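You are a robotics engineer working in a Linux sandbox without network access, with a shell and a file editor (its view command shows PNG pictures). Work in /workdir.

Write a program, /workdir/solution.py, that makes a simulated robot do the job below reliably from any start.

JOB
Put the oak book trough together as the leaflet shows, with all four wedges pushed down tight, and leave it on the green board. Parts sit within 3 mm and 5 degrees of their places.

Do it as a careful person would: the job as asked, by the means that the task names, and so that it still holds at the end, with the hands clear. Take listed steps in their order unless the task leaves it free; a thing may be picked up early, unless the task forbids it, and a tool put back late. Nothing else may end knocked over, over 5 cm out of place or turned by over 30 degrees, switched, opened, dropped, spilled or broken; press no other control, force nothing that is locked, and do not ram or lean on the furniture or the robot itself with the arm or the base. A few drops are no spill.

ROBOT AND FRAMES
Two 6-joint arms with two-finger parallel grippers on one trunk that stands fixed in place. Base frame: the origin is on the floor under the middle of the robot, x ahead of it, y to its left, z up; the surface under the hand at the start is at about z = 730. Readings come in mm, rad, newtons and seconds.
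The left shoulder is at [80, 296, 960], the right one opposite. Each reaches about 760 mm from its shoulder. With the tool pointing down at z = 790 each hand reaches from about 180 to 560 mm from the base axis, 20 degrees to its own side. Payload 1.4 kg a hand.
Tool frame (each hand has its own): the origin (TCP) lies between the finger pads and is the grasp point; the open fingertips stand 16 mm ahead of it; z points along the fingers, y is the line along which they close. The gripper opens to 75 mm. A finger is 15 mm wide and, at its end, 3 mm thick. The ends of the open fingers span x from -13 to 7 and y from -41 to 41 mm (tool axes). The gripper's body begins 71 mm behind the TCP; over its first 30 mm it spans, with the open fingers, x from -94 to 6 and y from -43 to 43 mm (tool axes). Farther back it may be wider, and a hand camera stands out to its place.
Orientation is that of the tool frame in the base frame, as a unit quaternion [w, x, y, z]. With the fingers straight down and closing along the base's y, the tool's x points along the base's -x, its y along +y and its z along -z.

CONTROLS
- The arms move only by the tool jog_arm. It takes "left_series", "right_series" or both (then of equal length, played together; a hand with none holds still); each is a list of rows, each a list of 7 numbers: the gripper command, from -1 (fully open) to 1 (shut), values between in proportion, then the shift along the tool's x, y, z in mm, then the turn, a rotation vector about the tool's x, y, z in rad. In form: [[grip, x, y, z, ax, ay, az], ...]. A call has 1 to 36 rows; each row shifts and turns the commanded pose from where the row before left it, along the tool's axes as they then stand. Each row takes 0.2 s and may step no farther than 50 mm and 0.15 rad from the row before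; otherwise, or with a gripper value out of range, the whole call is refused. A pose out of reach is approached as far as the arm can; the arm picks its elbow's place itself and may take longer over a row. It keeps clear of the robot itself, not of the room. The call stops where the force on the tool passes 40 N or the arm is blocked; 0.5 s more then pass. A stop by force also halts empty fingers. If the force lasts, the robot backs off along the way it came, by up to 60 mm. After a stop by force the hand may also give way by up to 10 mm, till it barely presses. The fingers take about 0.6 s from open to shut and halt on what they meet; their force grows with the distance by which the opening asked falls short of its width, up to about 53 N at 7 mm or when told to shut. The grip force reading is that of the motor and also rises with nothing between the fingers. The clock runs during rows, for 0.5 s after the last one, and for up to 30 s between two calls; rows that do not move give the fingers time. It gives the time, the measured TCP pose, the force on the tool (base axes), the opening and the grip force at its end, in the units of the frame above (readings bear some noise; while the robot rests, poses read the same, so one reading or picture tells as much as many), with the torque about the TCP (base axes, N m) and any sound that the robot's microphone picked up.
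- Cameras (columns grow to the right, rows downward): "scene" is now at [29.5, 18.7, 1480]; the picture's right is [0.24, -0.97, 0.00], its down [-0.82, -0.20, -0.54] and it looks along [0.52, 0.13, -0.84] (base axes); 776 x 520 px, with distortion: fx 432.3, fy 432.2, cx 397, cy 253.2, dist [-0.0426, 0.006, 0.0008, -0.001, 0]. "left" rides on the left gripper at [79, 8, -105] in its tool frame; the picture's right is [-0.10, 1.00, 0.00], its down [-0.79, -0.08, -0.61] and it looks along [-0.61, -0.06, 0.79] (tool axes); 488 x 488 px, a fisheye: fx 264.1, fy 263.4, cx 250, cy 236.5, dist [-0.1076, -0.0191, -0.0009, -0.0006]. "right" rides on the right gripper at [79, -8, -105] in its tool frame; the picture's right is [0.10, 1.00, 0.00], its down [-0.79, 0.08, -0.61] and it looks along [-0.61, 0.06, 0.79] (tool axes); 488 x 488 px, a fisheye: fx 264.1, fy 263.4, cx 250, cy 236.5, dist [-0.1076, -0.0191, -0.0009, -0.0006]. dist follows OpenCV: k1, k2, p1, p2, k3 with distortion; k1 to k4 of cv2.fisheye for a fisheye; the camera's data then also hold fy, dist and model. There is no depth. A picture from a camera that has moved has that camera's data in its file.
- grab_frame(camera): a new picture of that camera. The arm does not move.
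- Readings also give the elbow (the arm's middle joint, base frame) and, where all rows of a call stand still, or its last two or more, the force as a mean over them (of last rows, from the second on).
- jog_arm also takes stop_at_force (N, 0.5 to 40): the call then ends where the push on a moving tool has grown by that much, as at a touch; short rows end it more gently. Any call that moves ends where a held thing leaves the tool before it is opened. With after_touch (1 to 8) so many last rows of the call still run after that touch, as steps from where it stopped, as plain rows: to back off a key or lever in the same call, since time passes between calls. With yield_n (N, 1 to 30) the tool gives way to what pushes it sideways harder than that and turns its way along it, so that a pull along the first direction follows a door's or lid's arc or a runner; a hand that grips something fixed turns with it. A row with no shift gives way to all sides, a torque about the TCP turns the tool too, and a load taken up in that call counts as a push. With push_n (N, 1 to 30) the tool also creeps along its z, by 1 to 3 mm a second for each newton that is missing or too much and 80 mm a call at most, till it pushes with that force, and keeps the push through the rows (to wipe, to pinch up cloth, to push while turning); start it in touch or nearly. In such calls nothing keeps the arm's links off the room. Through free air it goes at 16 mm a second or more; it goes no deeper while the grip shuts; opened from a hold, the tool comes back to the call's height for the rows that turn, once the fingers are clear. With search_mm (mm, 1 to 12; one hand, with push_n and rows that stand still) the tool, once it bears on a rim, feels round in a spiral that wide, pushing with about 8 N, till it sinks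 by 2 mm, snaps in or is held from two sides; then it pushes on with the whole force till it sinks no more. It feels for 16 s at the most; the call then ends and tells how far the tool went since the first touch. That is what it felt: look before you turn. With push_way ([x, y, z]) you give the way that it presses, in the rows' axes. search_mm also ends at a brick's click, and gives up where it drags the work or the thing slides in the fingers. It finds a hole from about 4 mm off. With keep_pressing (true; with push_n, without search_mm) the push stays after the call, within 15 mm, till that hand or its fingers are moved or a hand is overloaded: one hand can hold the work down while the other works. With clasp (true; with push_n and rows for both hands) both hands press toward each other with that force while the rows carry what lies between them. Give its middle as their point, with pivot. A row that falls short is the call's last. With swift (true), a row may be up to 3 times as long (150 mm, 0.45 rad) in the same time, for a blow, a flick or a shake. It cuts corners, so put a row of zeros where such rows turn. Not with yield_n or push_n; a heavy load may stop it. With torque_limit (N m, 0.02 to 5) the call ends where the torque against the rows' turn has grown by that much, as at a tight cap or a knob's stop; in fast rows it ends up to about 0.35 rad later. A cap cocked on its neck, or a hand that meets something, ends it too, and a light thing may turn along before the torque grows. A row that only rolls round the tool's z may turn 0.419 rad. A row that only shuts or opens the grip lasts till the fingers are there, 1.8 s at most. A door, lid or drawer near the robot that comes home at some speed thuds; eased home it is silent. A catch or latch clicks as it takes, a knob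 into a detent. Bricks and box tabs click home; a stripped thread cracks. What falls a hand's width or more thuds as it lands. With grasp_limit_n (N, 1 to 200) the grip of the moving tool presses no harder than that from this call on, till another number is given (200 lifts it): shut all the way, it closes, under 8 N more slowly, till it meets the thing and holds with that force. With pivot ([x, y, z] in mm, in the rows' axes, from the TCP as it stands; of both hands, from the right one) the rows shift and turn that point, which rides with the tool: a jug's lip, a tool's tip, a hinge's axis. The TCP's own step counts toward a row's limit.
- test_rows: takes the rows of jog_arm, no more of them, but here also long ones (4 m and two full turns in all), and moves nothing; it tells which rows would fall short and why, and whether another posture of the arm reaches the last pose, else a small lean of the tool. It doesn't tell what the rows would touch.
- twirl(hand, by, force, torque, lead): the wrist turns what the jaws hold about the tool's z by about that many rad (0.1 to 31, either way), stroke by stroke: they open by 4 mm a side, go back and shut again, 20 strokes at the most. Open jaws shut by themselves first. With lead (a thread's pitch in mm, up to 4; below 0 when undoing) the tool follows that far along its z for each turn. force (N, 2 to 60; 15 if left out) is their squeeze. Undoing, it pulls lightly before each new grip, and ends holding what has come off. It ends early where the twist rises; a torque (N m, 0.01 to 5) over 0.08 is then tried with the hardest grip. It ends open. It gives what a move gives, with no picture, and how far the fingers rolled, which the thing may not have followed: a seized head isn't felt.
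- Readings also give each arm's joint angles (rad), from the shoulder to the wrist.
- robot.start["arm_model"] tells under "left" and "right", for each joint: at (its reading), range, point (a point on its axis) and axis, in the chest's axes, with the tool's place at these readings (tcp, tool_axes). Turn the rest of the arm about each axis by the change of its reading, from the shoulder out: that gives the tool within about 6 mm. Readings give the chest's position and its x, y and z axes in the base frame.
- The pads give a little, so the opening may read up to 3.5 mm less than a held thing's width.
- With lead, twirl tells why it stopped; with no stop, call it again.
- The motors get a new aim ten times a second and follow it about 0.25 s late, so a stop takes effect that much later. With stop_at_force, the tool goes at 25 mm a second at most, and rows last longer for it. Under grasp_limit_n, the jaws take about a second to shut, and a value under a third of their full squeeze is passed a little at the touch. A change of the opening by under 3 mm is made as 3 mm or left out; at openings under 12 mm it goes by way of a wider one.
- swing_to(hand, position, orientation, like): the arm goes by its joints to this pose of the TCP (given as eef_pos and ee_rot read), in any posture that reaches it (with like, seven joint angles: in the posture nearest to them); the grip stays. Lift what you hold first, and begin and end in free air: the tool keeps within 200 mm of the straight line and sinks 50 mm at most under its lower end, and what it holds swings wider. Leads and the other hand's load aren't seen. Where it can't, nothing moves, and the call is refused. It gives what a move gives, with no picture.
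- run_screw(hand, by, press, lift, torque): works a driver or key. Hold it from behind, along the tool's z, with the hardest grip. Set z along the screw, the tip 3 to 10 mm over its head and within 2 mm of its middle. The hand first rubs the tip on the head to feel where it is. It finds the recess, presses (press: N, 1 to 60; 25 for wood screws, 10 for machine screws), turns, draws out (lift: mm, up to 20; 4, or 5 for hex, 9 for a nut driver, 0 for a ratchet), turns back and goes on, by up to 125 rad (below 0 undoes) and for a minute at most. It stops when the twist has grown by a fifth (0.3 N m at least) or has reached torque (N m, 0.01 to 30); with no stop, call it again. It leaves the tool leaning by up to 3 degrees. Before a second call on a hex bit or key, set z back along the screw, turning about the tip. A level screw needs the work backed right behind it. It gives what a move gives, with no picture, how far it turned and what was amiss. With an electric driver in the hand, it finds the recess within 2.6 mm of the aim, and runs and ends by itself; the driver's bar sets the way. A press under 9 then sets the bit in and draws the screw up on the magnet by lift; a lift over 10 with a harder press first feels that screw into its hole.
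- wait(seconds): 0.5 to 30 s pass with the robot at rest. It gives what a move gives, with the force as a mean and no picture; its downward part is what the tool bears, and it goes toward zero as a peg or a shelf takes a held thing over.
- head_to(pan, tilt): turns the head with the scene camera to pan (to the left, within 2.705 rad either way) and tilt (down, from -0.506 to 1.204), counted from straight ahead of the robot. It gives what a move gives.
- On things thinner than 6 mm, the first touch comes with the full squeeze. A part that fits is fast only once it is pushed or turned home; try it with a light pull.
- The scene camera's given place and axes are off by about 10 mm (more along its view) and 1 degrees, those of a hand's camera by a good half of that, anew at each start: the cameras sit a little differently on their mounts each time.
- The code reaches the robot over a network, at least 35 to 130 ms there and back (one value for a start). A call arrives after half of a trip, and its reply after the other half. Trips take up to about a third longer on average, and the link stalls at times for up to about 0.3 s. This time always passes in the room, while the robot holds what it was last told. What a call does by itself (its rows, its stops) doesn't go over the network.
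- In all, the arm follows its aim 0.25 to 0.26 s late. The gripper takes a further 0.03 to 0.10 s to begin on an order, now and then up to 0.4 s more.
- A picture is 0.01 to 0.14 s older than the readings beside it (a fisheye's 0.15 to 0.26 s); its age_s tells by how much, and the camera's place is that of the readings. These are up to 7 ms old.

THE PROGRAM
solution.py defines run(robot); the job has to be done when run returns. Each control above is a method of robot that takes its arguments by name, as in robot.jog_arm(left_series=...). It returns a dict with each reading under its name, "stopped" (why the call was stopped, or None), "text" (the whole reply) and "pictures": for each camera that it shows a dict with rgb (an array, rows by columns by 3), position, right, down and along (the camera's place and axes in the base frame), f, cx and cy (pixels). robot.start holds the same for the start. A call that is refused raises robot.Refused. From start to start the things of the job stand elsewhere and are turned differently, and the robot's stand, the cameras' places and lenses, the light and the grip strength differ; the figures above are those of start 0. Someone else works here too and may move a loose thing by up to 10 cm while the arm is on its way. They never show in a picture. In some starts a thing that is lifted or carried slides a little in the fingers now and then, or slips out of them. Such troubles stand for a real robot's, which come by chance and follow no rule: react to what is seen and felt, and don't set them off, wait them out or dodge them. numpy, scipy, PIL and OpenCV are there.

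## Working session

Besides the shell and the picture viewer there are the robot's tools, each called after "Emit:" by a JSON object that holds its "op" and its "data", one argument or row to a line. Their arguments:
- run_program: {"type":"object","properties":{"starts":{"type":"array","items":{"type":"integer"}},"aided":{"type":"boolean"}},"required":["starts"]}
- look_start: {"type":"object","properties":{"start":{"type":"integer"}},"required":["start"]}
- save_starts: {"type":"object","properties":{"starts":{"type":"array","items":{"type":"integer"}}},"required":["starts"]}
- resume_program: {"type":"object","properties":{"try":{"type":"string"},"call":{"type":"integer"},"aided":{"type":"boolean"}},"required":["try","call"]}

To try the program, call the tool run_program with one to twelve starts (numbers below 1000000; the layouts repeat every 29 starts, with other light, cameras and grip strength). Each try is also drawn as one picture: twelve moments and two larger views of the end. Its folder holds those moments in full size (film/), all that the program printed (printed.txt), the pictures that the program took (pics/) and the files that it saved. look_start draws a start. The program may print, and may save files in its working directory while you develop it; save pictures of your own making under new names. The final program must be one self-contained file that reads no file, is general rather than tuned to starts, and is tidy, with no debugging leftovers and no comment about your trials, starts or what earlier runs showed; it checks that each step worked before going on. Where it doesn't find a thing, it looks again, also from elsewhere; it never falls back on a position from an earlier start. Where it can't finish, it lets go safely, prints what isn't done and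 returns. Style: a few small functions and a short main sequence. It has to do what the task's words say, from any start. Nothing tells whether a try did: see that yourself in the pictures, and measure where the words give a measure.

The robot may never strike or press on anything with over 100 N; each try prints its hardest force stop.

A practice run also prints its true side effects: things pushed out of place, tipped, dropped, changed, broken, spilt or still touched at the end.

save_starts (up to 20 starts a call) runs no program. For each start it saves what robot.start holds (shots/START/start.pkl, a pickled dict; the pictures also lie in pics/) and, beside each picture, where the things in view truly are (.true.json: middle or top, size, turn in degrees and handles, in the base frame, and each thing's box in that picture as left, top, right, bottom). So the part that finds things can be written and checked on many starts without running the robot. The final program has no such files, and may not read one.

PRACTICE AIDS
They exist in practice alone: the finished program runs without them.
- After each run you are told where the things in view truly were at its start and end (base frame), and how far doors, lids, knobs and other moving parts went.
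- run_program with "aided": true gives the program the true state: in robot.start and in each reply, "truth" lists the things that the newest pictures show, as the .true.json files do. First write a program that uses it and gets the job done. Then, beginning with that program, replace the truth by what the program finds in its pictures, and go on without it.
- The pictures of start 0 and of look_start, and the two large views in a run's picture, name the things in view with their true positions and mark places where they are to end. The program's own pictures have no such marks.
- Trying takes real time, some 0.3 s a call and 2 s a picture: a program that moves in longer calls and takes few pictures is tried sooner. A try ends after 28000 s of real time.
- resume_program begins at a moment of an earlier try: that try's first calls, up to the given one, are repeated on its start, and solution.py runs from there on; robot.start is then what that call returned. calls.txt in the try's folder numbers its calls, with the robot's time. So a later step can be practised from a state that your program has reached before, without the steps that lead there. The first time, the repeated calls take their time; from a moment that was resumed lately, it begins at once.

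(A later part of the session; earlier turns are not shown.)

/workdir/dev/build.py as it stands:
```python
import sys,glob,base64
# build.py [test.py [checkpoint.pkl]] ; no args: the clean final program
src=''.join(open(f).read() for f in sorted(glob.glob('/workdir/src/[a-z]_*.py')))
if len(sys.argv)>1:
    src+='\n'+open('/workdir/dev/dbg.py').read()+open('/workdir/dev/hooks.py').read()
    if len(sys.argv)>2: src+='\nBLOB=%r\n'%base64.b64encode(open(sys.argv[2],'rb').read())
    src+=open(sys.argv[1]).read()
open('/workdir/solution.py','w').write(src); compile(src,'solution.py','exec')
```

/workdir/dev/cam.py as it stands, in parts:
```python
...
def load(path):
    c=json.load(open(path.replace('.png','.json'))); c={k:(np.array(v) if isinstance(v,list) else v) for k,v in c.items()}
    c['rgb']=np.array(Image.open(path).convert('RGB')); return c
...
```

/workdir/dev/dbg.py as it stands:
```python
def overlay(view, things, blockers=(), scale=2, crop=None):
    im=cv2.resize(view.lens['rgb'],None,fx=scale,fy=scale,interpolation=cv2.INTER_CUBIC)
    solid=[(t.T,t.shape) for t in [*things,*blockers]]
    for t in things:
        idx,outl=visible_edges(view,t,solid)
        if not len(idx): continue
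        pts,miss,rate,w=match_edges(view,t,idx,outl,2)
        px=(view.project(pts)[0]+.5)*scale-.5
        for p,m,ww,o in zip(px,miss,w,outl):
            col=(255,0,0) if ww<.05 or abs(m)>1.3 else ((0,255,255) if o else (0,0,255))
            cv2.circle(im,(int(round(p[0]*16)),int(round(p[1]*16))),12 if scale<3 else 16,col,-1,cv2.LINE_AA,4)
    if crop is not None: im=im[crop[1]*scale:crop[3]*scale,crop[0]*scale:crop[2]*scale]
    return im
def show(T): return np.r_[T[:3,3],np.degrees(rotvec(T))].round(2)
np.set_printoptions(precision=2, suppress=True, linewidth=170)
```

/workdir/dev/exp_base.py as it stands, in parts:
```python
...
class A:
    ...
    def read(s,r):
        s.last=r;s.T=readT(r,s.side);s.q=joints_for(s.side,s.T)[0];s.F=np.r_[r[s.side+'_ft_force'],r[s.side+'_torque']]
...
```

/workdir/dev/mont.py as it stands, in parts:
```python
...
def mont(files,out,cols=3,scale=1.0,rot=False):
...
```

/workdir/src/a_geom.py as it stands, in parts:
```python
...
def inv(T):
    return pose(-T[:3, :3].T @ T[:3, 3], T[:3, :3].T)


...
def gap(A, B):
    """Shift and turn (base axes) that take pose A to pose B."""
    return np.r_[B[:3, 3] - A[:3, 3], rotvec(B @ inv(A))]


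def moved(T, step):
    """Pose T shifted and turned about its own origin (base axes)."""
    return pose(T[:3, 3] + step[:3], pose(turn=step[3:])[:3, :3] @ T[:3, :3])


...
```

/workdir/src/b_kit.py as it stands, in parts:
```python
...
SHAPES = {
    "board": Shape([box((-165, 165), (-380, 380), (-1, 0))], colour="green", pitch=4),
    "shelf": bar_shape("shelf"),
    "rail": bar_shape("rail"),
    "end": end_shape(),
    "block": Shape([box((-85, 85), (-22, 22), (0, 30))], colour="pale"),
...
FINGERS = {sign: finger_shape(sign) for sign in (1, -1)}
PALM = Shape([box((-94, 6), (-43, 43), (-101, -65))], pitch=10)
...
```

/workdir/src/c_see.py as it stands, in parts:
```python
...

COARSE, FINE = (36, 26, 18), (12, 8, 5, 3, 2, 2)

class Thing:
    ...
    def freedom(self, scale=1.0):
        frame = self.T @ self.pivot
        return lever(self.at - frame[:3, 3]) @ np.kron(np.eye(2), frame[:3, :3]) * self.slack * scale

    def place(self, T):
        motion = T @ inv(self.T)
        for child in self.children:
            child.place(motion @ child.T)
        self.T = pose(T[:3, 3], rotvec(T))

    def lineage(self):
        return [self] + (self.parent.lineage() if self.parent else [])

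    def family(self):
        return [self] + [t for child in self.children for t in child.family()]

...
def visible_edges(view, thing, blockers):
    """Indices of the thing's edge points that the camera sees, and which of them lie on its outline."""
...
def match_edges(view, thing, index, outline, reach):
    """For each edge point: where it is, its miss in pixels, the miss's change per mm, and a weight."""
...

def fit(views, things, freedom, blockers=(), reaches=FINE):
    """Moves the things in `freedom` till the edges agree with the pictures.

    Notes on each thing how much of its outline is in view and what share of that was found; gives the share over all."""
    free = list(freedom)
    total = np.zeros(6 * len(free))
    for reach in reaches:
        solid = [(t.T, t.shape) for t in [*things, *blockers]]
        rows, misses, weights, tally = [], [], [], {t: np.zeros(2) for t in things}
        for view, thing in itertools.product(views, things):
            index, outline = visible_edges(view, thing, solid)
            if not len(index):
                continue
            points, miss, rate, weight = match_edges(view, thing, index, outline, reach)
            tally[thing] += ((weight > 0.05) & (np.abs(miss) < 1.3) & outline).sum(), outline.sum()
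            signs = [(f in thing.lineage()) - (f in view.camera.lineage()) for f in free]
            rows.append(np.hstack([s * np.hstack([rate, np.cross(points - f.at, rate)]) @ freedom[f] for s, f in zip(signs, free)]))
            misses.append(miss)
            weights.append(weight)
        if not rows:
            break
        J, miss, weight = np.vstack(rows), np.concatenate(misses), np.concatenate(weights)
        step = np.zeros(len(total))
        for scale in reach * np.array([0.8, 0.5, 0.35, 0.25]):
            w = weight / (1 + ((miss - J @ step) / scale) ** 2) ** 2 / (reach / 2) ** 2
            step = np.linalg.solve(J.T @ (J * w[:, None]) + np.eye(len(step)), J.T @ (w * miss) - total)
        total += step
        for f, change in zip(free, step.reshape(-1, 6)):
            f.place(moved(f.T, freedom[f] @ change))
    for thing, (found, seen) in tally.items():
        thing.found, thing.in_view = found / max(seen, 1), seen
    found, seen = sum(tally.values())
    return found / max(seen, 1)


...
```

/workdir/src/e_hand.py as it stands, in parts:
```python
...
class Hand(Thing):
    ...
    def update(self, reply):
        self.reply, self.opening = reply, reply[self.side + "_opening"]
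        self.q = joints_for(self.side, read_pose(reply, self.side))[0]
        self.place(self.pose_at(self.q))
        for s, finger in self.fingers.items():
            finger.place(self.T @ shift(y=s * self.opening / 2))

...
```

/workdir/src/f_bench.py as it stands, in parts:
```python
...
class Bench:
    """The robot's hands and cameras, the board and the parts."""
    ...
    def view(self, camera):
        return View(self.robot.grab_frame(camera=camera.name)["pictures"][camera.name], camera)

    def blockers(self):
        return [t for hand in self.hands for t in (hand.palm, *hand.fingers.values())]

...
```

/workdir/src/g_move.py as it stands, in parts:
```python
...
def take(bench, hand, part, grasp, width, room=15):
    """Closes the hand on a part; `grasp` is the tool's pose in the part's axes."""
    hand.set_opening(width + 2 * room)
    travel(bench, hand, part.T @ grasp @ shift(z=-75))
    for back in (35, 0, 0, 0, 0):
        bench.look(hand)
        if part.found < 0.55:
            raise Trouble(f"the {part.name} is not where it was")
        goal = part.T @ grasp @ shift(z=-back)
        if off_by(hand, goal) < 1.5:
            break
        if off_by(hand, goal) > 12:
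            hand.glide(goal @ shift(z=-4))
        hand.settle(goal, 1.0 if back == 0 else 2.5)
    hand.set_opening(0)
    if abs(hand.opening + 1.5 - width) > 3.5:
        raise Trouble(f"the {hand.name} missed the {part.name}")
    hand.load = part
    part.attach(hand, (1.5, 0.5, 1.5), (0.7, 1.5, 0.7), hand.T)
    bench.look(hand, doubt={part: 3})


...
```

View /workdir/start0/pics/000_scene.png

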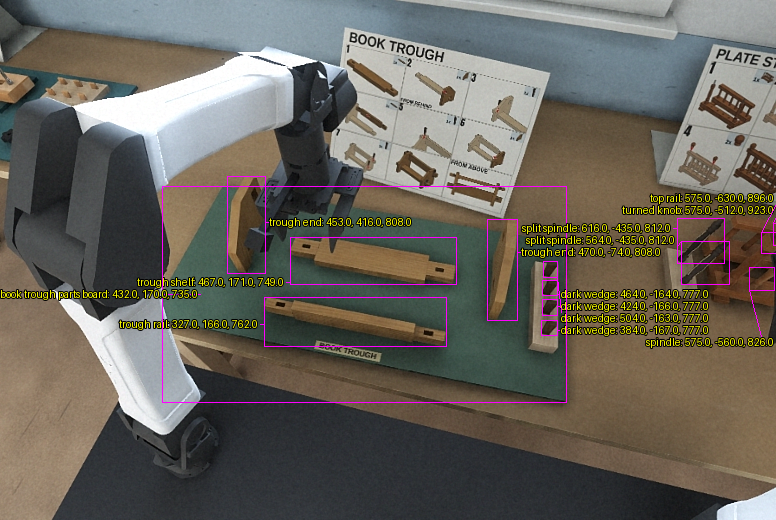

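```bash
cd /workdir; cat runs/011_start4/log.txt; cat runs/011_start4/calls.txt | cut -c1-150; ls runs/011_start4/pics; cat dev/lib.py dev/mont.py
```

```text
shelf [34.99  0.17  9.    0.    0.   -0.01]
rail [-105.82    0.34   22.      0.      0.     -0.03]
end [  30.06 -245.53    0.      0.      0.     -0.2 ]
end [ 30.15 245.74   0.     0.     0.     0.26]
block [  -0.3  -335.88    0.      0.      0.     -0.04]
wedge [ -60.3  -335.86    4.99   -0.03   -0.13    0.01]
wedge [ -20.31 -335.95    4.99   -0.28   -0.09   -0.01]
wedge [  19.71 -335.87    5.     -0.04   -0.03   -0.02]
wedge [  59.71 -335.9     5.     -0.17    0.04   -0.  ]
look 1 t=36 0.78 l[ -1.1 -12.    2.   -1.   -1.3  -0.2] s0.99/171 r0.80/50 e1.00/40 e0.37/186
1 1.2 s jog_arm
2 5.0 s jog_arm
3 6.4 s jog_arm
4 9.6 s jog_arm
5 9.6 s grab_frame
6 27.4 s grab_frame
7 28.2 s grab_frame
8 30.6 s jog_arm
9 35.8 s jog_arm
10 35.9 s grab_frame
000_left.json
000_left.png
000_right.json
000_right.png
000_scene.json
000_scene.png
006_scene.json
006_scene.png
007_left.json
007_left.png
009_right.json
009_right.png
013_left.json
013_left.png
import glob, pickle, sys, json, time
sys.path.insert(0,'/workdir/dev')
from mont import mont
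for _f in sorted(glob.glob('/workdir/src/[a-y]_*.py'))+['/workdir/dev/dbg.py','/workdir/dev/calib.py']:
    exec(compile(open(_f).read(),_f,'exec'))
def truth_things(tr):
    out=[]
    for t in tr:
        k={'green board':'board','trough shelf':'shelf','trough rail':'rail','trough end':'end','dark wedge':'wedge','wedge block':'block'}.get(t['name'])
        if k:
            c=np.array(t.get('centre',t.get('top')),float); c[2]={'board':740,'shelf':749,'rail':762,'end':740,'wedge':745,'block':740}[k]
            out.append(Thing(k,pose(c,[0,0,np.radians(t['yaw']+90)]),SHAPES[k]))
    return out
import sys
from PIL import Image, ImageDraw
def mont(files,out,cols=3,scale=1.0,rot=False):
    ims=[Image.open(f).convert('RGB') if isinstance(f,str) else Image.fromarray(f) for f in files]
    if rot: ims=[i.rotate(180) for i in ims]
    ims=[i.resize((int(i.width*scale),int(i.height*scale)),Image.LANCZOS) for i in ims]
    w=max(i.width for i in ims);h=max(i.height for i in ims)
    W=Image.new('RGB',(w*min(cols,len(ims)),h*((len(ims)+cols-1)//cols)))
    for k,(i,f) in enumerate(zip(ims,files)):
        W.paste(i,((k%cols)*w,(k//cols)*h))
        ImageDraw.Draw(W).text(((k%cols)*w+3,(k//cols)*h+3),f.split('/')[-1] if isinstance(f,str) else str(k),fill=(255,255,0))
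    W.save(out)
if __name__=='__main__':
    mont(sys.argv[4:],sys.argv[1],int(sys.argv[2]),float(sys.argv[3]))
```

```bash
cd /workdir; python3 -c "
from PIL import Image
im=Image.open('runs/011_start4/v001_left.jpg').crop((320,420,520,880)).resize((500,1150),Image.LANCZOS)
r=Image.open('runs/011_start4/pics/013_left.png').rotate(180).crop((160,210,260,440)).resize((500,1150),Image.BICUBIC)
W=Image.new('RGB',(1000,1150));W.paste(im,(0,0));W.paste(r,(500,0));W.save('/tmp/a.png')"; cat shots/4/*.true.json 2>/dev/null | head -c 1500; ls shots/4 shots/4/pics
```

```text
shots/4:
pics
start.pkl

shots/4/pics:
000_left.json
000_left.png
000_left.true.json
000_right.json
000_right.png
000_right.true.json
000_scene.json
000_scene.png
000_scene.true.json
```

View /tmp/a.png

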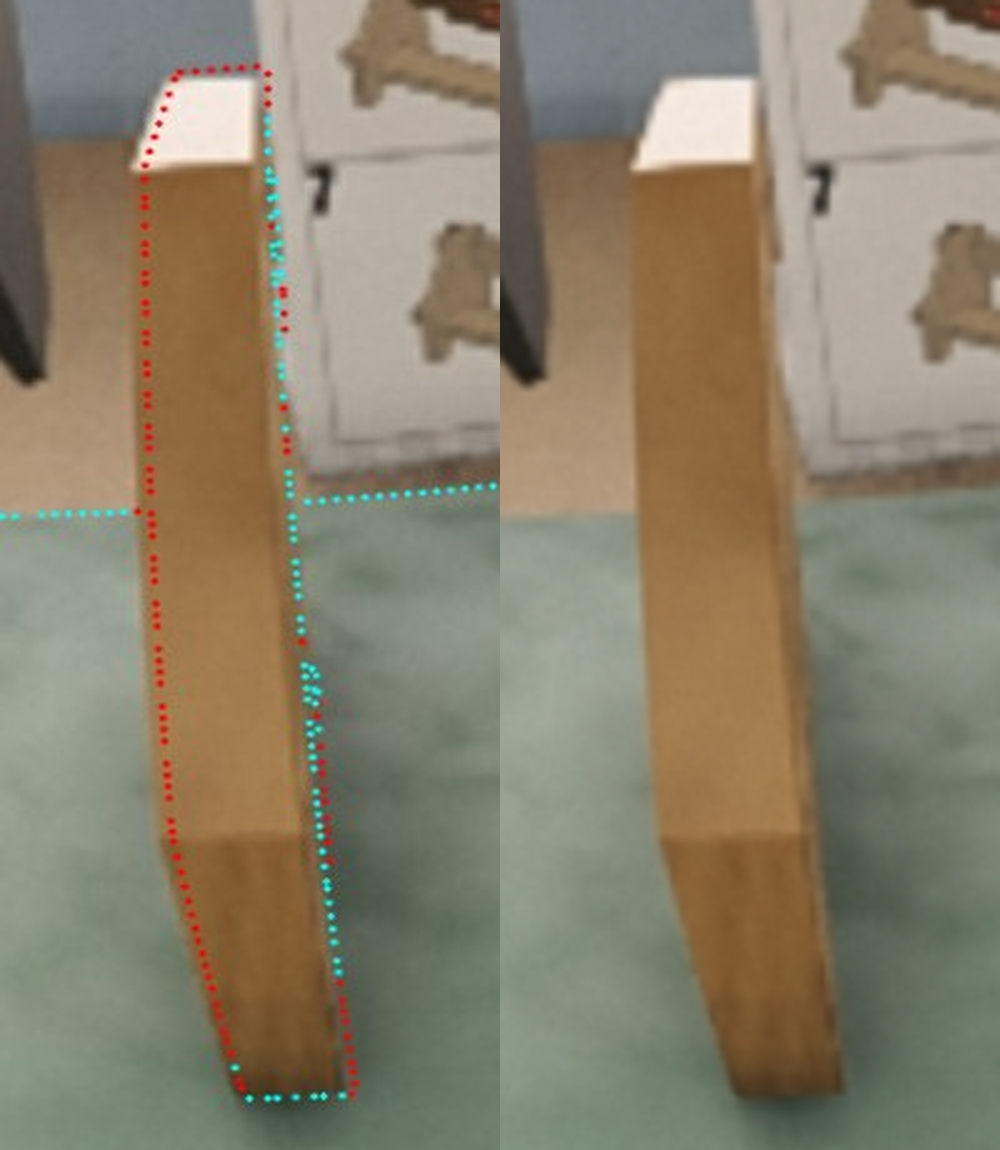

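```bash
cd /workdir; cat > dev/hooks.py <<'EOF'


# ======== DEV HOOKS
import pickle, time as _time, base64 as _b64
_count=[0]
_look=Bench.look; _view=Bench.view; _views=[]
def _v(self,camera):
    v=_view(self,camera); _views.append(v); return v
Bench.view=_v
_LOG=open('log.txt','w')
def log(*a): print(*a,file=_LOG,flush=True)
def _dump(self,tag=''):
    for v in _views:
        im=overlay(v,[self.board]+self.parts,self.blockers(),2)
        if v.fisheye: im=im[::-1,::-1]
        cv2.imwrite('v%03d_%s.jpg'%(_count[0],v.camera.name),im[:,:,::-1],[1,85])
    _views.clear(); _count[0]+=1
def _now(b): return max(h.reply['time_s'] for h in b.hands)
def _l(self,*hands,**k):
    b={h:h.T for h in self.hands}; state=encode(self,(hands,k)); t=_time.process_time(); s=_look(self,*hands,**k)
    pickle.dump((state,[(v.camera.name,{**v.lens,'rgb':cv2.imencode('.png',v.lens['rgb'])[1]}) for v in _views]),open('k%03d.pkl'%_count[0],'wb'))
    log('  look',_count[0],'t=%.0f'%_now(self),'(%.1fs)'%(_time.process_time()-t),'%.2f'%s,*[h.side[0]+str((gap(b[h],h.T)*[1,1,1,57,57,57]).round(1)) for h in hands],' '.join('%s%.2f/%d'%(p.name[0],p.found,p.in_view) for p in self.parts if p.in_view>10))
    _dump(self); return s
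Bench.look=_l
def checkpoint(bench,name):
    bench.robot.wait(seconds=0.51)
    pickle.dump(encode(bench),open('cp_%s.pkl'%name,'wb'))
    log('checkpoint',name,'t=',_now(bench))
def restore(robot,blob):
    return decode(pickle.loads(_b64.b64decode(blob)),robot)[0]
EOF
cat >> dev/dbg.py <<'EOF'
def encode(bench,extra=None):
    objs=[bench]; shapes={**SHAPES,**FINGERS,'palm':PALM}
    def enc(x):
        if x is bench.robot: return ('@r',0)
        if isinstance(x,(Thing,Bench)):
            if not any(o is x for o in objs): objs.append(x)
            return ('@o',[i for i,o in enumerate(objs) if o is x][0])
        if isinstance(x,Shape): return ('@s',[k for k,v in shapes.items() if v is x][0])
        if isinstance(x,(list,tuple)): return type(x)(enc(y) for y in x)
        if isinstance(x,dict): return {enc(k):enc(v) for k,v in x.items() if not(isinstance(k,str) and k in('pictures','text','truth'))}
        if isinstance(x,np.ndarray): return x.copy()
        return x
    out=[]; ex=enc(extra)
    while len(out)<len(objs): o=objs[len(out)]; out.append((type(o).__name__,enc(o.__dict__)))
    return out,ex
def decode(state,robot):
    data,ex=state; objs=[object.__new__(globals()[n]) for n,_ in data]; shapes={**SHAPES,**FINGERS,'palm':PALM}
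    def dec(x):
        if isinstance(x,tuple) and len(x)==2 and isinstance(x[0],str) and x[0] in('@o','@s','@r'): return objs[x[1]] if x[0]=='@o' else robot if x[0]=='@r' else shapes[x[1]]
        if isinstance(x,(list,tuple)): return type(x)(dec(y) for y in x)
        if isinstance(x,dict): return {dec(k):dec(v) for k,v in x.items()}
        if isinstance(x,np.ndarray): return x.copy()
        return x
    for o,(_,d) in zip(objs,data): o.__dict__.update(dec(d))
    return objs[0],dec(ex)
EOF
cat >> dev/lib.py <<'EOF'
class FakeRobot:
    def __init__(s,pics): s.pics={n:{**p,'rgb':cv2.imdecode(p['rgb'],1)} for n,p in pics}
    def grab_frame(s,camera): return {'pictures':s.pics}
def load_look(path):
    state,pics=pickle.load(open(path,'rb')); r=FakeRobot(pics)
    b,(hands,k)=decode(state,r); return b,hands,k
def draw(b,hands,out='/tmp/a.png',scale=2,crop=None):
    ims=[overlay(b.view(getattr(h,'camera',h)),[b.board]+b.parts,b.blockers(),scale)[::-1,::-1] for h in hands]
    if crop: ims=[im[crop[1]*scale:crop[3]*scale,crop[0]*scale:crop[2]*scale] for im in ims]
    mont([np.ascontiguousarray(i) for i in ims],out,2)
EOF
sed -i 's/if part.found < 0.55:/if part.found < 0.25:/' src/g_move.py
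python3 dev/build.py /tmp/t1.py
```

```text
(no output)
```

Emit:
{"op": "run_program", "data": {
  "starts": [4],
  "aided": true
}}

```text
start 4: the program ran to its end; ended at 133 s after 117 calls; force stops 0; side effects: trough shelf is still touched; trough end0 is still touched; picture: runs/012_start4/film.png
truly, at the start (base frame, mm): green board top [444.0, -24.0, 740.0], turned -90.0 degrees; trough shelf middle [479.0, -24.0, 749.0], turned -90.0 degrees; trough rail middle [339.0, -24.0, 762.0], turned -90.0 degrees; trough end middle [475.0, 221.0, 808.0], turned -90.0 degrees; dark wedge middle [384.0, -359.0, 777.0], turned -90.0 degrees; dark wedge middle [424.0, -359.0, 777.0], turned -90.0 degrees; trough end middle [474.0, -269.0, 808.0], turned -90.0 degrees; dark wedge middle [464.0, -359.0, 777.0], turned -90.0 degrees; dark wedge middle [504.0, -359.0, 777.0], turned -90.0 degrees; wedge block middle [444.0, -359.0, 755.0], turned -90.0 degrees; split spindle middle [564.0, -635.0, 812.0], turned -90.0 degrees; turned knob middle [575.0, -712.0, 923.0], turned -90.0 degrees; split spindle middle [616.0, -635.0, 812.0], turned 10.0 degrees; spindle middle [575.0, -760.0, 826.0], turned -90.0 degrees; spindle block middle [590.0, -635.0, 741.0], turned -90.0 degrees; top rail middle [575.0, -830.0, 896.0], turned -90.0 degrees
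truly, at the end (base frame, mm): trough shelf middle [406.0, 20.0, 779.0], turned -91.0 degrees; trough rail middle [339.0, -24.0, 762.0], turned -90.0 degrees; trough end middle [429.0, 140.0, 808.0], turned -89.0 degrees; trough end middle [474.0, -269.0, 808.0], turned -90.0 degrees; book trough parts board middle [444.0, -24.0, 735.0], turned -90.0 degrees; book trough leaflet middle [749.0, 7.0, 863.0], turned -85.0 degrees; wedge block middle [444.0, -359.0, 755.0], turned -90.0 degrees
```

```bash
cd /workdir; tail -n +10 runs/012_start4/log.txt
```

```text
  look 1 t=35 (0.2s) 0.81 l[ -1.4 -12.1   2.2  -1.1  -1.2  -0.2] s0.98/169 r0.96/46 e0.95/42 e0.43/185
  look 2 t=39 (0.2s) 0.97 l[-1.3 -1.3  0.6  0.2  0.1  0.4] s0.99/149 e0.92/184
  look 3 t=44 (0.2s) 0.99 l[-0.7  0.2 -1.  -0.  -0.2 -0.1] s1.00/143 e1.00/205
  look 4 t=45 (0.2s) 0.99 l[ 0.1  0.2  0.3 -0.   0.1 -0.1] s0.99/145 e1.00/176
  look 5 t=47 (0.2s) 0.99 l[-0.  -0.1 -0.1  0.   0.1 -0.1] s0.99/144 e0.99/176
inhand [-25.37   0.22  86.96   0.55 144.69  -0.68] 17.7
  look 6 t=49 (0.3s) 0.95 l[ 3.8  2.5  0.  -0.   0.   0.1] s0.86/187 r0.99/170 e0.93/59 e0.99/166
inhand [-25.43   0.23  86.92   0.59 144.87  -0.66]
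  look 7 t=58 (0.2s) 0.94 l[ 0.2 -0.   0.6 -0.   0.   0. ] s0.80/187 r1.00/184 e0.92/61 e0.99/159
end [-4.97  2.14  2.74  0.48  0.74 -0.03]
  look 8 t=59 (0.2s) 0.93 l[-0.4 -0.5  0.5  0.  -0.1  0.1] s0.78/187 r0.98/181 e0.90/61 e0.99/158
end [-0.84  0.75  0.22  0.14 -0.3   0.14] [-3.2, 2.4, 2.6]
  look 9 t=67 (0.2s) 0.94 r[10.5 -0.   3.2 -2.5 -1.3 -0.2] s0.98/267 r0.86/138 e0.99/91
  look 10 t=70 (0.2s) 0.96 r[ 4.6 -2.4  0.5  0.2  0.7 -0.1] s1.00/264 r0.83/121 e0.96/80
  look 11 t=78 (0.2s) 0.96 r[0.9 0.1 0.1 0.1 0.1 0. ] s1.00/243 r0.93/99 e0.85/62
  look 12 t=79 (0.2s) 0.97 r[-0.5 -1.4  0.1 -0.1 -0.   0. ] s0.99/232 r0.94/110 e0.91/45
  look 13 t=81 (0.2s) 0.97 r[-1.3  0.7 -1.4 -0.1  0.1 -0.1] s1.00/234 r0.90/121 e0.95/44
inhand [  -0.07  -24.81    9.74 -110.18  110.59   30.11] 57.5
  look 14 t=84 (0.5s) 0.91 l[ 1.5 -3.9  0.3 -1.   0.1 -0.8] r[-1.4 -6.9 -1.5  0.1 -0.1 -0.3] s1.00/376 r0.78/317 e1.00/11 e0.97/209
inhand [  -0.04  -24.67    9.67 -110.24  110.64   29.89]
checkpoint pre t= 84.0
  look 15 t=92 (0.4s) 0.97 l[-0.9 -4.3  0.2  0.3 -0.1  0.8] r[ 0.1 -2.8  0.8  0.   0.1  0.6] s0.95/436 r0.96/319 e0.99/198
d 62 [ -2.72 -63.86  -2.26   0.21   0.61  -0.01] [ -3.97 -62.46  -1.76  -0.     0.67  -0.03] [1.6, 0.1, -1.6] [-3.2, 2.4, 2.6]
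  look 16 t=98 (0.4s) 0.96 l[ 0.4 -0.1 -0.2 -0.  -0.  -0. ] r[ 0.9 -1.3 -0.3  0.1 -0.  -0.2] s0.94/430 r0.97/321 e0.96/204
d 58 [  0.69 -58.64  -1.25  -0.85  -0.24  -0.2 ] [  1.76 -59.72  -1.22  -0.67  -0.41  -0.36] [0.1, 0.7, -2.0] [-3.2, 2.4, 2.6]
  look 17 t=105 (0.5s) 0.97 l[-0.  -0.2  0.1  0.  -0.   0. ] r[-0.6  0.6  0.3 -0.1 -0.   0. ] s0.96/422 r0.96/315 e1.00/11 e0.98/197
d 57 [  0.1  -57.29  -0.22   0.18   0.02  -0.13] [ -0.86 -56.58  -0.22  -0.02   0.29  -0.22] [-2.1, -1.2, -1.0] [-3.2, 2.4, 2.6]
  look 18 t=109 (0.5s) 0.97 l[-0.1  0.   0.  -0.  -0.   0. ] r[ 0.5 -0.9 -0.2  0.   0.1 -0. ] s0.96/422 r0.96/315 e1.00/12 e0.98/195
d 54 [ -0.27 -54.21   0.01  -0.04  -0.05  -0.38] [  0.44 -55.03  -0.16   0.05  -0.08  -0.28] [1.1, 0.5, -2.3] [-3.2, 2.4, 2.6]
  look 19 t=116 (0.5s) 0.97 l[ 0.2 -0.1  0.1  0.   0.  -0. ] r[-0.1  0.3 -0.1 -0.  -0.1 -0.1] s0.96/421 r0.97/312 e0.92/13 e0.99/194
d 51 [ -0.62 -51.99  -0.21  -0.    -0.12  -0.28] [ -0.35 -51.42  -0.18   0.11  -0.04  -0.26] [-0.7, -1.0, -2.6] [-3.2, 2.4, 2.6]
  look 20 t=119 (0.4s) 0.97 l[ 0.2  0.  -0.  -0.  -0.  -0. ] r[-0.  -0.3  0.1 -0.   0.2  0. ] s0.97/419 r0.95/308 e0.86/14 e0.99/194
d 48 [ -0.04 -48.12  -0.4    0.04  -0.37  -0.5 ] [ -0.45 -48.38  -0.33   0.04  -0.11  -0.41] [0.6, 0.0, -2.1] [-3.2, 2.4, 2.6]
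  look 21 t=121 (0.4s) 0.97 l[ 0.   0.1  0.1 -0.   0.   0. ] r[ 0.  -0.3  0.2  0.  -0.2  0. ] s0.97/407 r0.95/307 e1.00/18 e0.98/194
d 35 [ -0.69 -36.03  -0.4   -0.18   0.26  -0.04] [ -0.66 -36.44  -0.44  -0.21  -0.11  -0.05] [-1.0, -1.6, -1.8] [-3.2, 2.4, 2.6] [-0.32 -0.3   0.33 -0.23 -0.35 -0.21] 
  look 22 t=124 (0.4s) 0.99 l[-0.3  0.1  0.1 -0.  -0.  -0. ] r[-0.5  0.1  0.4 -0.   0.1 -0. ] s0.99/417 r0.97/286 e1.00/17 e0.99/194
d 20 [ -0.17 -22.39  -0.68  -0.2   -0.02  -0.42] [ -0.2  -22.23  -0.32  -0.05  -0.08  -0.27] [-3.0, -2.5, -2.4] [-3.2, 2.4, 2.6] [-1.02 -0.48  0.36 -0.39 -0.25 -0.34] 
  look 23 t=126 (0.5s) 0.97 l[-0.5  0.1  0.2 -0.  -0.  -0.1] r[-1.2  0.7 -0.1 -0.  -0.1  0.1] s0.97/426 r0.96/282 e0.96/201
d 5 [ 0.76 -6.39 -0.27 -0.29 -0.17 -0.26] [-0.37 -5.7  -0.48 -0.2  -0.23 -0.  ] [-1.7, 0.0, -2.0] [-3.2, 2.4, 2.6] [-1.33 -0.63  0.55 -0.48 -0.33 -0.54] 
  look 24 t=129 (0.3s) 0.97 l[-0.3  0.2  0.1 -0.  -0.  -0.1] r[-0.4 -0.9  0.5 -0.   0.  -0.2] s0.96/428 r0.96/283 e0.98/204
d -10 [-0.51  1.36 -1.63 -0.79  0.39 -0.14] [ 0.03  0.14 -1.22 -0.9   0.56 -0.39] [0.5, -4.9, 1.1] [-3.2, 2.4, 2.6] [-1.44 -0.18  0.59 -0.34 -0.46 -0.47] 
  look 25 t=131 (0.5s) 0.93 l[-0.5  1.6  0.6  1.4 -0.4  1. ] r[-1.  -4.  -0.1  0.  -0.2  0.3] s0.96/427 r0.84/321 e0.96/203
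d -25 [ 2.32  6.5  -9.82 -2.53  0.56 -0.7 ] [ 0.77  0.01 -1.29 -0.67  0.82 -1.14] [-1.8, -6.6, 0.3] [-3.2, 2.4, 2.6] [-1.46  4.    1.24  1.04 -0.71  0.49] 
checkpoint in t= 131.1
```

View /workdir/runs/012_start4/film.png

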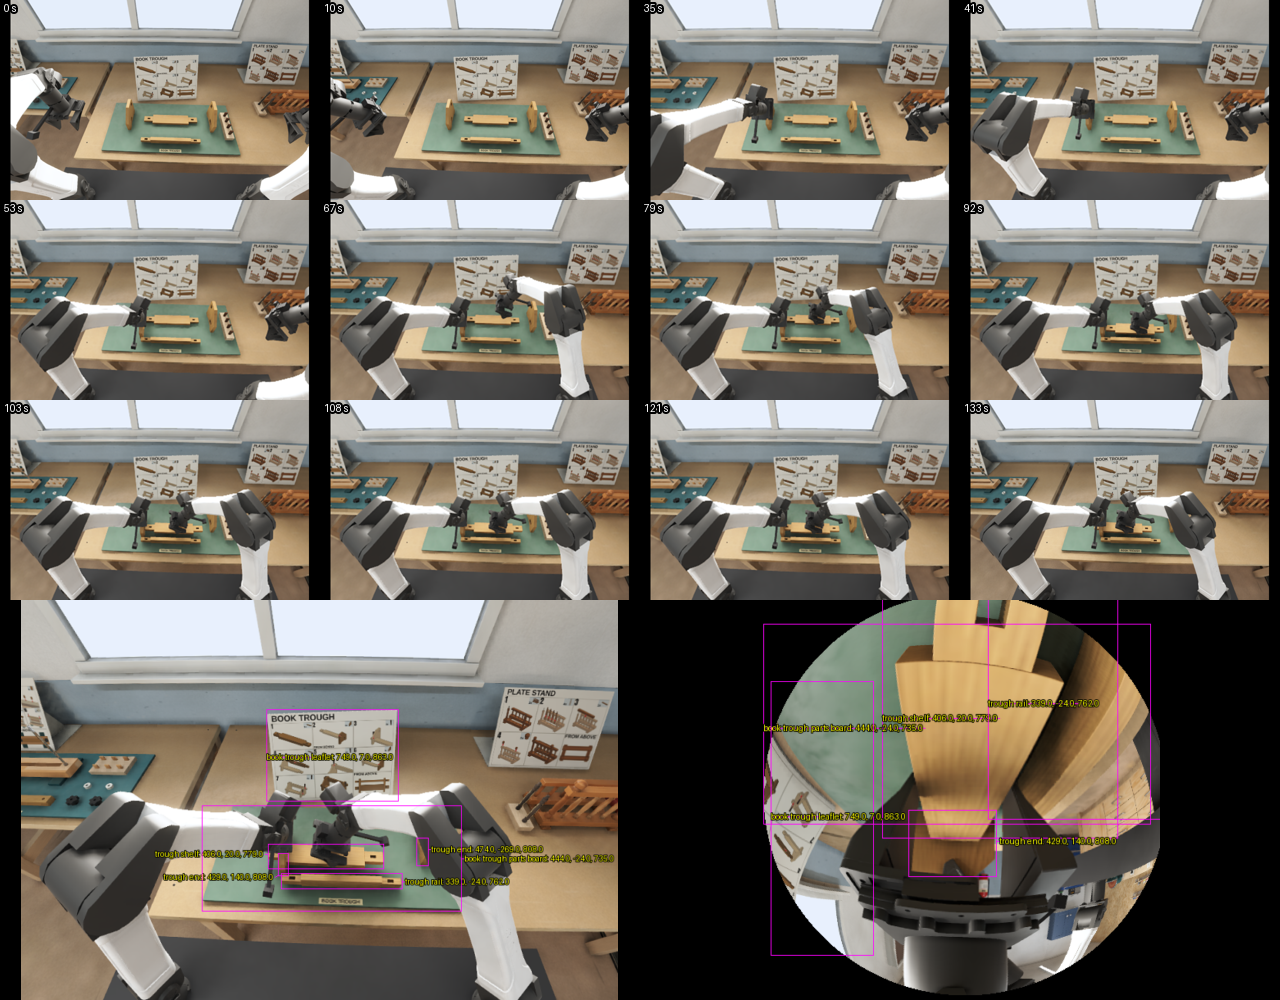

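```bash
cd /workdir; python3 dev/mont.py /tmp/a.png 2 0.75 runs/012_start4/v017_left.jpg runs/012_start4/v017_right.jpg runs/012_start4/v025_left.jpg runs/012_start4/v025_right.jpg
```

```text
(no output)
```

View /tmp/a.png

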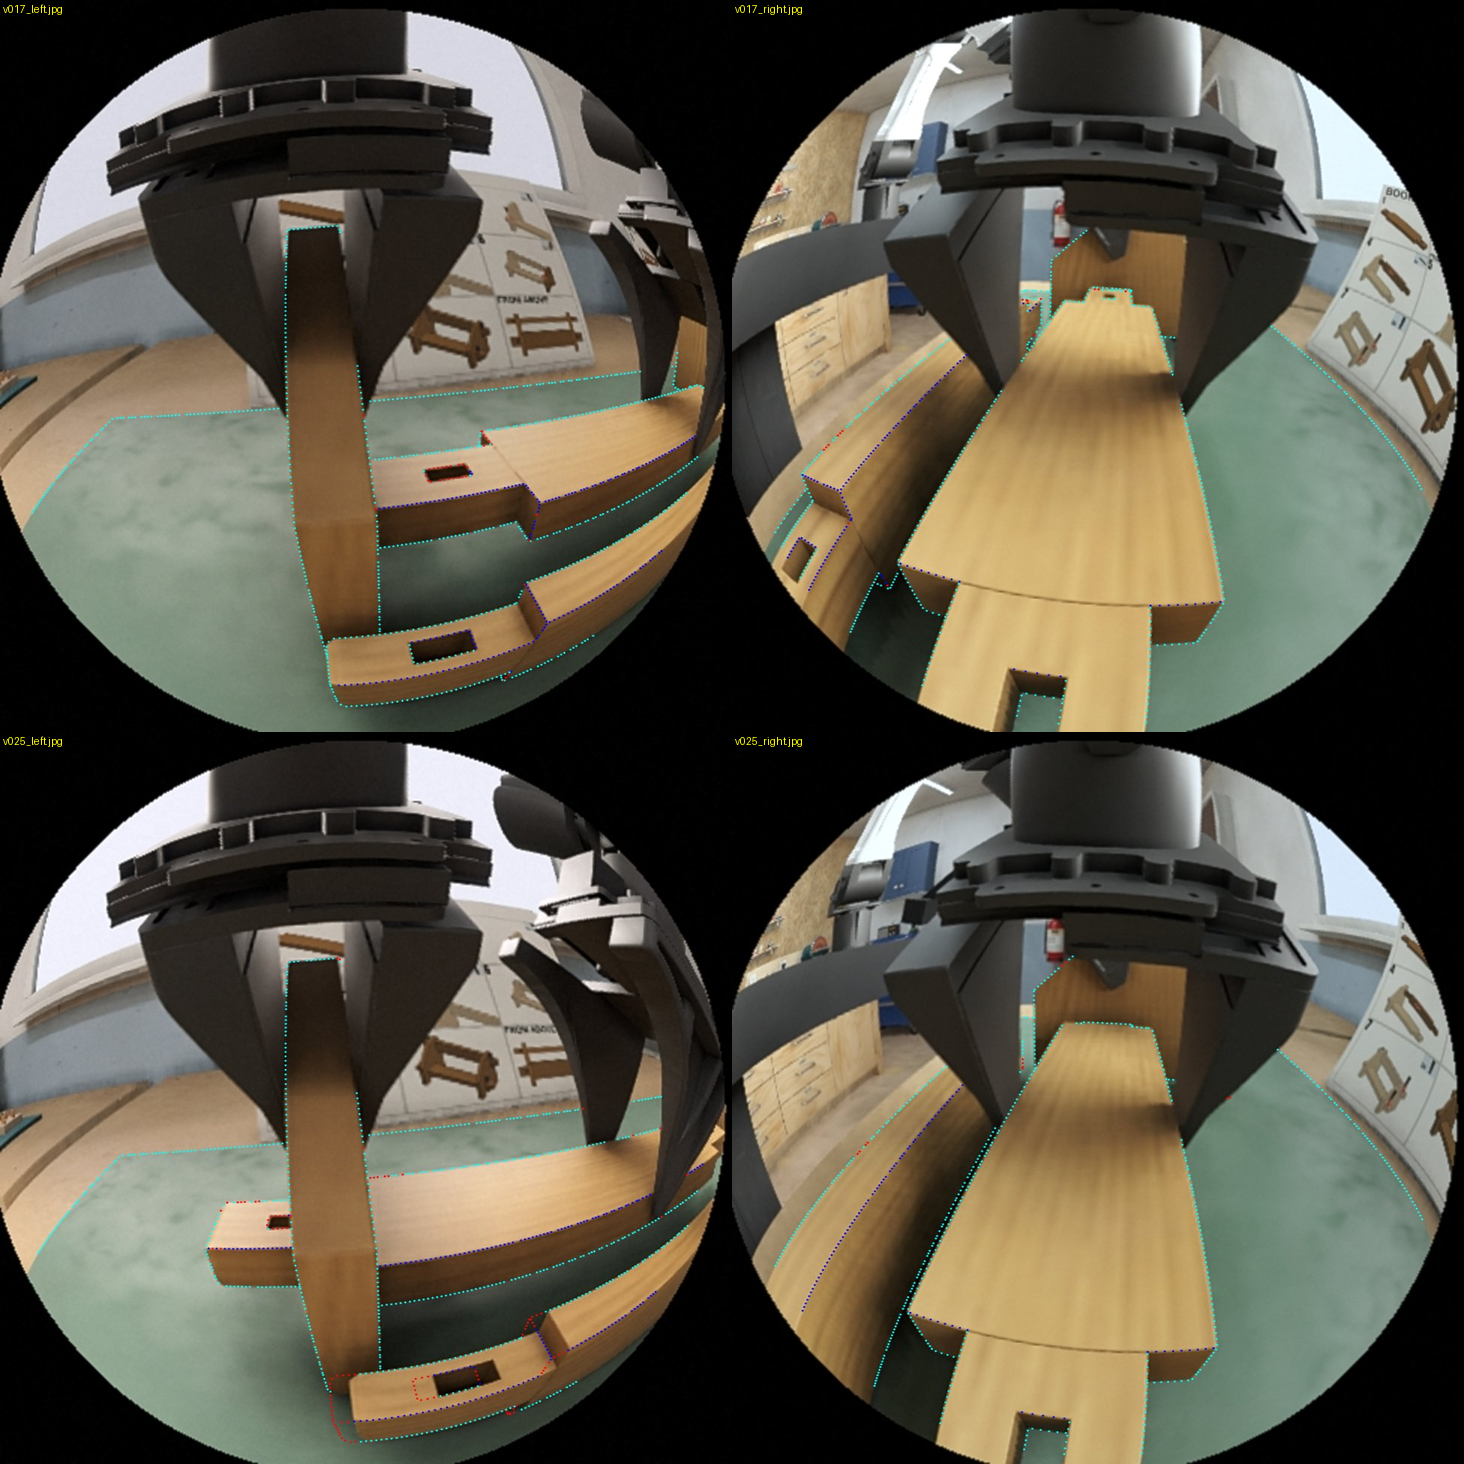

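```bash
cd /workdir; cat > /tmp/r1.py <<'EOF'
exec(open('/workdir/dev/lib.py').read())
for n in (1,25,14,8):
  for reaches,scale in ((FINE,1),(FINE,2),(FINE,4),(FINE+FINE[1:],1),(COARSE+FINE,1),(COARSE+FINE,2),((18,12,12,8,8,5,5,3,2,2),2)):
    b,hands,k=load_look('runs/012_start4/k%03d.pkl'%n)
    views=[b.view(h.camera) for h in hands]; things=[b.board]+b.parts
    movers=[h for h in b.hands if h in hands or any(p in h.family() for p in b.parts)]
    T0={t:t.T for t in movers}
    s=fit(views,things,{t:t.freedom(scale) for t in movers+b.parts},b.blockers(),reaches)
    print(n,len(reaches),scale,'%.3f'%s,' '.join('%s%.2f'%(p.name[0],p.found) for p in b.parts if p.in_view>10),[(gap(T0[h],h.T)*[1,1,1,57,57,57]).round(1) for h in hands][0],show(inv(b.board.T)@b.ends[0].T))
EOF
python3 /tmp/r1.py
```

```text
1 6 1 0.807 s0.98 r0.96 e0.95 e0.43 [ -1.4 -12.1   2.2  -1.1  -1.2  -0.2] [ 30.17 244.35   0.     0.     0.    -0.13]
1 6 2 0.676 s0.93 r0.65 e0.98 e0.03 [ 0.  -7.4 -1.  -1.5 -1.6 -0.9] [ 30.44 245.76   0.     0.     0.     0.24]
1 6 4 0.767 s0.99 r0.79 e1.00 e0.29 [-0.5 -8.4 -0.7 -1.4 -1.6 -0.7] [ 30.61 231.72   0.     0.     0.    -0.38]
1 11 1 0.946 s0.98 r1.00 e0.98 e0.82 [ -1.6 -12.6   2.5  -1.   -1.1  -0.2] [ 30.08 245.49   0.     0.     0.    -0.17]
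1 9 1 0.945 s0.98 r1.00 e0.98 e0.82 [ -1.6 -12.6   2.5  -1.   -1.1  -0.2] [ 30.09 245.51   0.     0.     0.    -0.17]
1 9 2 0.947 s0.98 r1.00 e0.95 e0.83 [ -1.6 -12.7   2.6  -1.   -1.1  -0.2] [ 30.14 245.38   0.     0.     0.    -0.2 ]
1 10 2 0.957 s0.98 r1.00 e0.98 e0.86 [ -1.6 -12.6   2.6  -1.   -1.1  -0.2] [ 30.18 245.46   0.     0.     0.    -0.17]
25 6 1 0.935 s0.96 r0.84 e0.96 [-0.5  1.6  0.6  1.4 -0.4  1. ] [-16.46 163.     1.24   1.04  -0.71   0.49]
25 6 2 0.934 s0.96 r0.84 e0.97 [-1.1  2.6  0.5  1.3 -0.5  0.9] [-17.11 163.75   1.2    0.97  -0.76   0.32]
25 6 4 0.934 s0.96 r0.84 e0.96 [-1.6  3.9  0.4  1.2 -0.5  0.6] [-17.68 164.69   1.17   0.81  -0.8    0.02]
25 11 1 0.928 s0.95 r0.84 e0.96 [-0.5  1.7  0.6  1.4 -0.4  1.1] [-16.47 163.01   1.25   1.04  -0.72   0.5 ]
25 9 1 0.972 s0.96 r0.98 e0.96 [ 1.2  5.4 -0.1  1.2 -0.4  0.5] [-15.38 166.19   0.59   0.8   -0.52  -0.03]
25 9 2 0.971 s0.96 r0.98 e0.96 [ 0.6  5.6 -0.   1.1 -0.4  0.5] [-15.97 166.25   0.63   0.75  -0.57  -0.14]
25 10 2 0.971 s0.96 r0.98 e0.96 [ 0.5  5.6 -0.   1.1 -0.4  0.5] [-16.02 166.24   0.64   0.75  -0.57  -0.14]
14 6 1 0.911 s1.00 r0.78 e1.00 e0.97 [ 1.5 -3.9  0.3 -1.   0.1 -0.8] [-15.25 163.2   -0.01  -0.3   -0.42  -0.66]
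14 6 2 0.917 s1.00 r0.80 e0.82 e0.98 [ 2.2 -5.7  0.3 -0.8  0.1 -0.4] [-14.51 161.67  -0.05  -0.14  -0.45  -0.31]
14 6 4 0.907 s1.00 r0.78 e0.92 e0.97 [ 1.5 -7.7  0.5 -0.7  0.1 -0.1] [-15.08 159.9    0.13  -0.04  -0.63  -0.11]
14 11 1 0.951 s0.99 r0.94 e0.83 e0.98 [ 0.6 -7.5  0.3 -0.7 -0.  -0.1] [-15.9  160.38   0.01   0.01  -0.46   0.06]
14 9 1 0.953 s0.99 r0.94 e0.83 e0.98 [ 0.7 -7.5  0.3 -0.7 -0.  -0.1] [-15.87 160.36   0.02   0.    -0.48   0.04]
14 9 2 0.953 s0.99 r0.94 e0.82 e0.98 [ 1.4 -8.   0.3 -0.7  0.1  0.1] [-15.19 159.93  -0.03   0.03  -0.47   0.13]
14 10 2 0.954 s0.99 r0.95 e0.82 e0.98 [ 1.4 -8.   0.2 -0.7  0.1  0.1] [-15.2  159.93  -0.03   0.03  -0.48   0.15]
8 6 1 0.928 s0.78 r0.98 e0.90 e0.99 [-0.4 -0.5  0.5  0.  -0.1  0.1] [-15.84 159.75   0.22   0.14  -0.3    0.14]
8 6 2 0.932 s0.79 r0.99 e0.90 e0.99 [-0.1 -0.4  0.4  0.  -0.1  0.2] [-15.63 159.83   0.18   0.15  -0.27   0.18]
8 6 4 0.962 s0.89 r0.99 e0.92 e1.00 [ 0.9 -1.   0.3  0.1 -0.1  0.4] [-14.76 159.47   0.01   0.24  -0.2    0.4 ]
8 11 1 0.930 s0.78 r0.99 e0.90 e0.99 [-0.4 -0.5  0.4  0.  -0.1  0.1] [-15.83 159.75   0.21   0.14  -0.3    0.14]
8 9 1 0.930 s0.78 r0.99 e0.90 e1.00 [-0.4 -0.5  0.5  0.  -0.1  0.1] [-15.85 159.75   0.22   0.14  -0.29   0.14]
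8 9 2 0.931 s0.79 r0.99 e0.90 e1.00 [-0.1 -0.4  0.4  0.  -0.1  0.1] [-15.68 159.85   0.18   0.14  -0.25   0.16]
8 10 2 0.929 s0.79 r0.99 e0.89 e0.99 [-0.1 -0.4  0.4  0.  -0.1  0.2] [-15.68 159.85   0.19   0.14  -0.23   0.19]
```

```bash
cd /workdir; python3 - <<'EOF'
import re
s=open('src/c_see.py').read()
old=s[s.index('    free = list(freedom)\n    total'):s.index('    for thing, (found, seen) in tally.items():')]
new='''    free = list(freedom)
    total = np.zeros(6 * len(free))
    for reach in reaches:
        for _ in range(4):
            J, miss, weight, tally = edge_misses(views, things, freedom, blockers, reach)
            step = np.zeros(len(total))
            for scale in reach * np.array([0.8, 0.5, 0.35, 0.25]):
                w = weight / (1 + ((miss - J @ step) / scale) ** 2) ** 2 / (reach / 2) ** 2
                step = np.linalg.solve(J.T @ (J * w[:, None]) + np.eye(len(step)), J.T @ (w * miss) - total)
            total += step
            for f, change in zip(free, step.reshape(-1, 6)):
                f.place(moved(f.T, freedom[f] @ change))
            if np.abs(J @ step).max(initial=0) < reach / 4:
                break
'''
s=s.replace(old,new)
s=s.replace('''def fit(views,''','''def edge_misses(views, things, freedom, blockers, reach):
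    """The edge points' misses, how the free motions change them, their weights, and a count of hits for each thing."""
    solid = [(t.T, t.shape) for t in [*things, *blockers]]
    rows, misses, weights, tally = [np.zeros((0, 6 * len(freedom)))], [[]], [[]], {t: np.zeros(2) for t in things}
    for view, thing in itertools.product(views, things):
        index, outline = visible_edges(view, thing, solid)
        if len(index):
            points, miss, rate, weight = match_edges(view, thing, index, outline, reach)
            tally[thing] += ((weight > 0.05) & (np.abs(miss) < 1.3) & outline).sum(), outline.sum()
            signs = {f: (f in thing.lineage()) - (f in view.camera.lineage()) for f in freedom}
            rows.append(np.hstack([s * np.hstack([rate, np.cross(points - f.at, rate)]) @ freedom[f] for f, s in signs.items()]))
            misses.append(miss)
            weights.append(weight)
    return np.vstack(rows), np.concatenate(misses), np.concatenate(weights), tally


def fit(views,''')
s=s.replace("COARSE, FINE = (36, 26, 18), (12, 8, 5, 3, 2, 2)","COARSE, FINE = (36, 24), (16, 10, 6, 4, 2.5, 2)")
open('src/c_see.py','w').write(s)
EOF
cat > /tmp/r1.py <<'EOF'
exec(open('/workdir/dev/lib.py').read())
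for n in (1,25,14,8):
  for reaches,scale in ((FINE,1),(FINE,2),(FINE,4),(COARSE+FINE,1),(COARSE+FINE,2)):
    b,hands,k=load_look('runs/012_start4/k%03d.pkl'%n)
    views=[b.view(h.camera) for h in hands]; things=[b.board]+b.parts
    movers=[h for h in b.hands if h in hands or any(p in h.family() for p in b.parts)]
    T0={t:t.T for t in movers}; t0=time.time()
    s=fit(views,things,{t:t.freedom(scale) for t in movers+b.parts},b.blockers(),reaches)
    print(n,len(reaches),scale,'%.3f %.1fs'%(s,time.time()-t0),' '.join('%s%.2f'%(p.name[0],p.found) for p in b.parts if p.in_view>10),[(gap(T0[h],h.T)*[1,1,1,57,57,57]).round(1) for h in hands][0],show(inv(b.board.T)@b.ends[0].T))
draw(b,hands)
EOF
python3 /tmp/r1.py
```

```text
1 6 1 0.948 0.3s s0.98 r1.00 e0.98 e0.83 [ -1.6 -12.5   2.5  -1.   -1.1  -0.2] [ 30.1  245.55   0.     0.     0.    -0.16]
1 6 2 0.957 0.3s s0.98 r1.00 e0.98 e0.86 [ -1.5 -12.6   2.6  -1.   -1.1  -0.2] [ 30.19 245.46   0.     0.     0.    -0.19]
1 6 4 0.941 0.7s s0.98 r1.00 e0.98 e0.82 [ -1.9 -13.3   3.   -1.   -1.1  -0.1] [ 29.91 245.09   0.     0.     0.    -0.  ]
1 8 1 0.948 0.4s s0.98 r1.00 e0.98 e0.83 [ -1.6 -12.6   2.5  -1.   -1.1  -0.2] [ 30.1  245.53   0.     0.     0.    -0.15]
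1 8 2 0.953 0.3s s0.99 r1.00 e0.98 e0.85 [ -1.5 -12.6   2.5  -1.   -1.1  -0.2] [ 30.25 245.25   0.     0.     0.    -0.43]
25 6 1 0.971 0.6s s0.96 r0.98 e0.96 [ 1.2  5.4 -0.1  1.2 -0.4  0.5] [-15.39 166.2    0.59   0.79  -0.53  -0.03]
25 6 2 0.970 0.5s s0.96 r0.98 e0.95 [ 0.6  5.7 -0.1  1.1 -0.4  0.5] [-15.92 166.32   0.62   0.76  -0.59  -0.13]
25 6 4 0.973 0.5s s0.96 r0.98 e0.96 [-0.1  5.9  0.   1.1 -0.5  0.3] [-16.6  166.45   0.71   0.71  -0.65  -0.26]
25 8 1 0.971 0.8s s0.96 r0.98 e0.96 [ 1.2  5.4 -0.1  1.2 -0.4  0.5] [-15.39 166.21   0.59   0.8   -0.53  -0.02]
25 8 2 0.971 1.0s s0.96 r0.98 e0.95 [ 0.6  5.6 -0.1  1.1 -0.4  0.5] [-15.98 166.27   0.63   0.75  -0.56  -0.14]
14 6 1 0.952 0.7s s0.99 r0.94 e0.83 e0.99 [ 0.7 -7.5  0.3 -0.7 -0.  -0.1] [-15.87 160.34   0.02   0.01  -0.49   0.04]
14 6 2 0.950 0.9s s0.99 r0.94 e0.75 e0.97 [ 1.3 -8.   0.3 -0.7  0.   0.1] [-15.26 159.85  -0.01   0.03  -0.51   0.1 ]
14 6 4 0.951 1.1s s0.99 r0.94 e0.91 e0.97 [ 1.7 -8.2  0.3 -0.7  0.1  0.1] [-14.82 159.7   -0.04   0.03  -0.53   0.14]
14 8 1 0.953 0.7s s0.99 r0.94 e0.83 e0.99 [ 0.6 -7.5  0.3 -0.7 -0.  -0.1] [-15.86 160.34   0.02   0.01  -0.49   0.04]
14 8 2 0.950 1.5s s0.99 r0.94 e0.75 e0.97 [ 1.3 -8.   0.3 -0.7  0.   0.1] [-15.29 159.94  -0.02   0.03  -0.49   0.14]
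8 6 1 0.931 0.2s s0.78 r0.99 e0.92 e0.99 [-0.4 -0.5  0.5  0.  -0.1  0.1] [-15.85 159.76   0.21   0.14  -0.3    0.14]
8 6 2 0.933 0.3s s0.79 r0.99 e0.92 e1.00 [-0.1 -0.3  0.4  0.  -0.1  0.1] [-15.61 159.89   0.17   0.14  -0.29   0.14]
8 6 4 0.965 0.4s s0.90 r0.99 e0.92 e0.99 [ 0.9 -1.   0.3  0.1 -0.1  0.4] [-14.81 159.49   0.03   0.23  -0.17   0.4 ]
8 8 1 0.932 0.4s s0.78 r0.99 e0.92 e0.99 [-0.4 -0.5  0.4  0.  -0.1  0.1] [-15.84 159.75   0.2    0.14  -0.3    0.15]
8 8 2 0.933 0.4s s0.79 r0.99 e0.92 e0.99 [-0.1 -0.4  0.4  0.  -0.1  0.2] [-15.65 159.87   0.18   0.15  -0.24   0.19]
```

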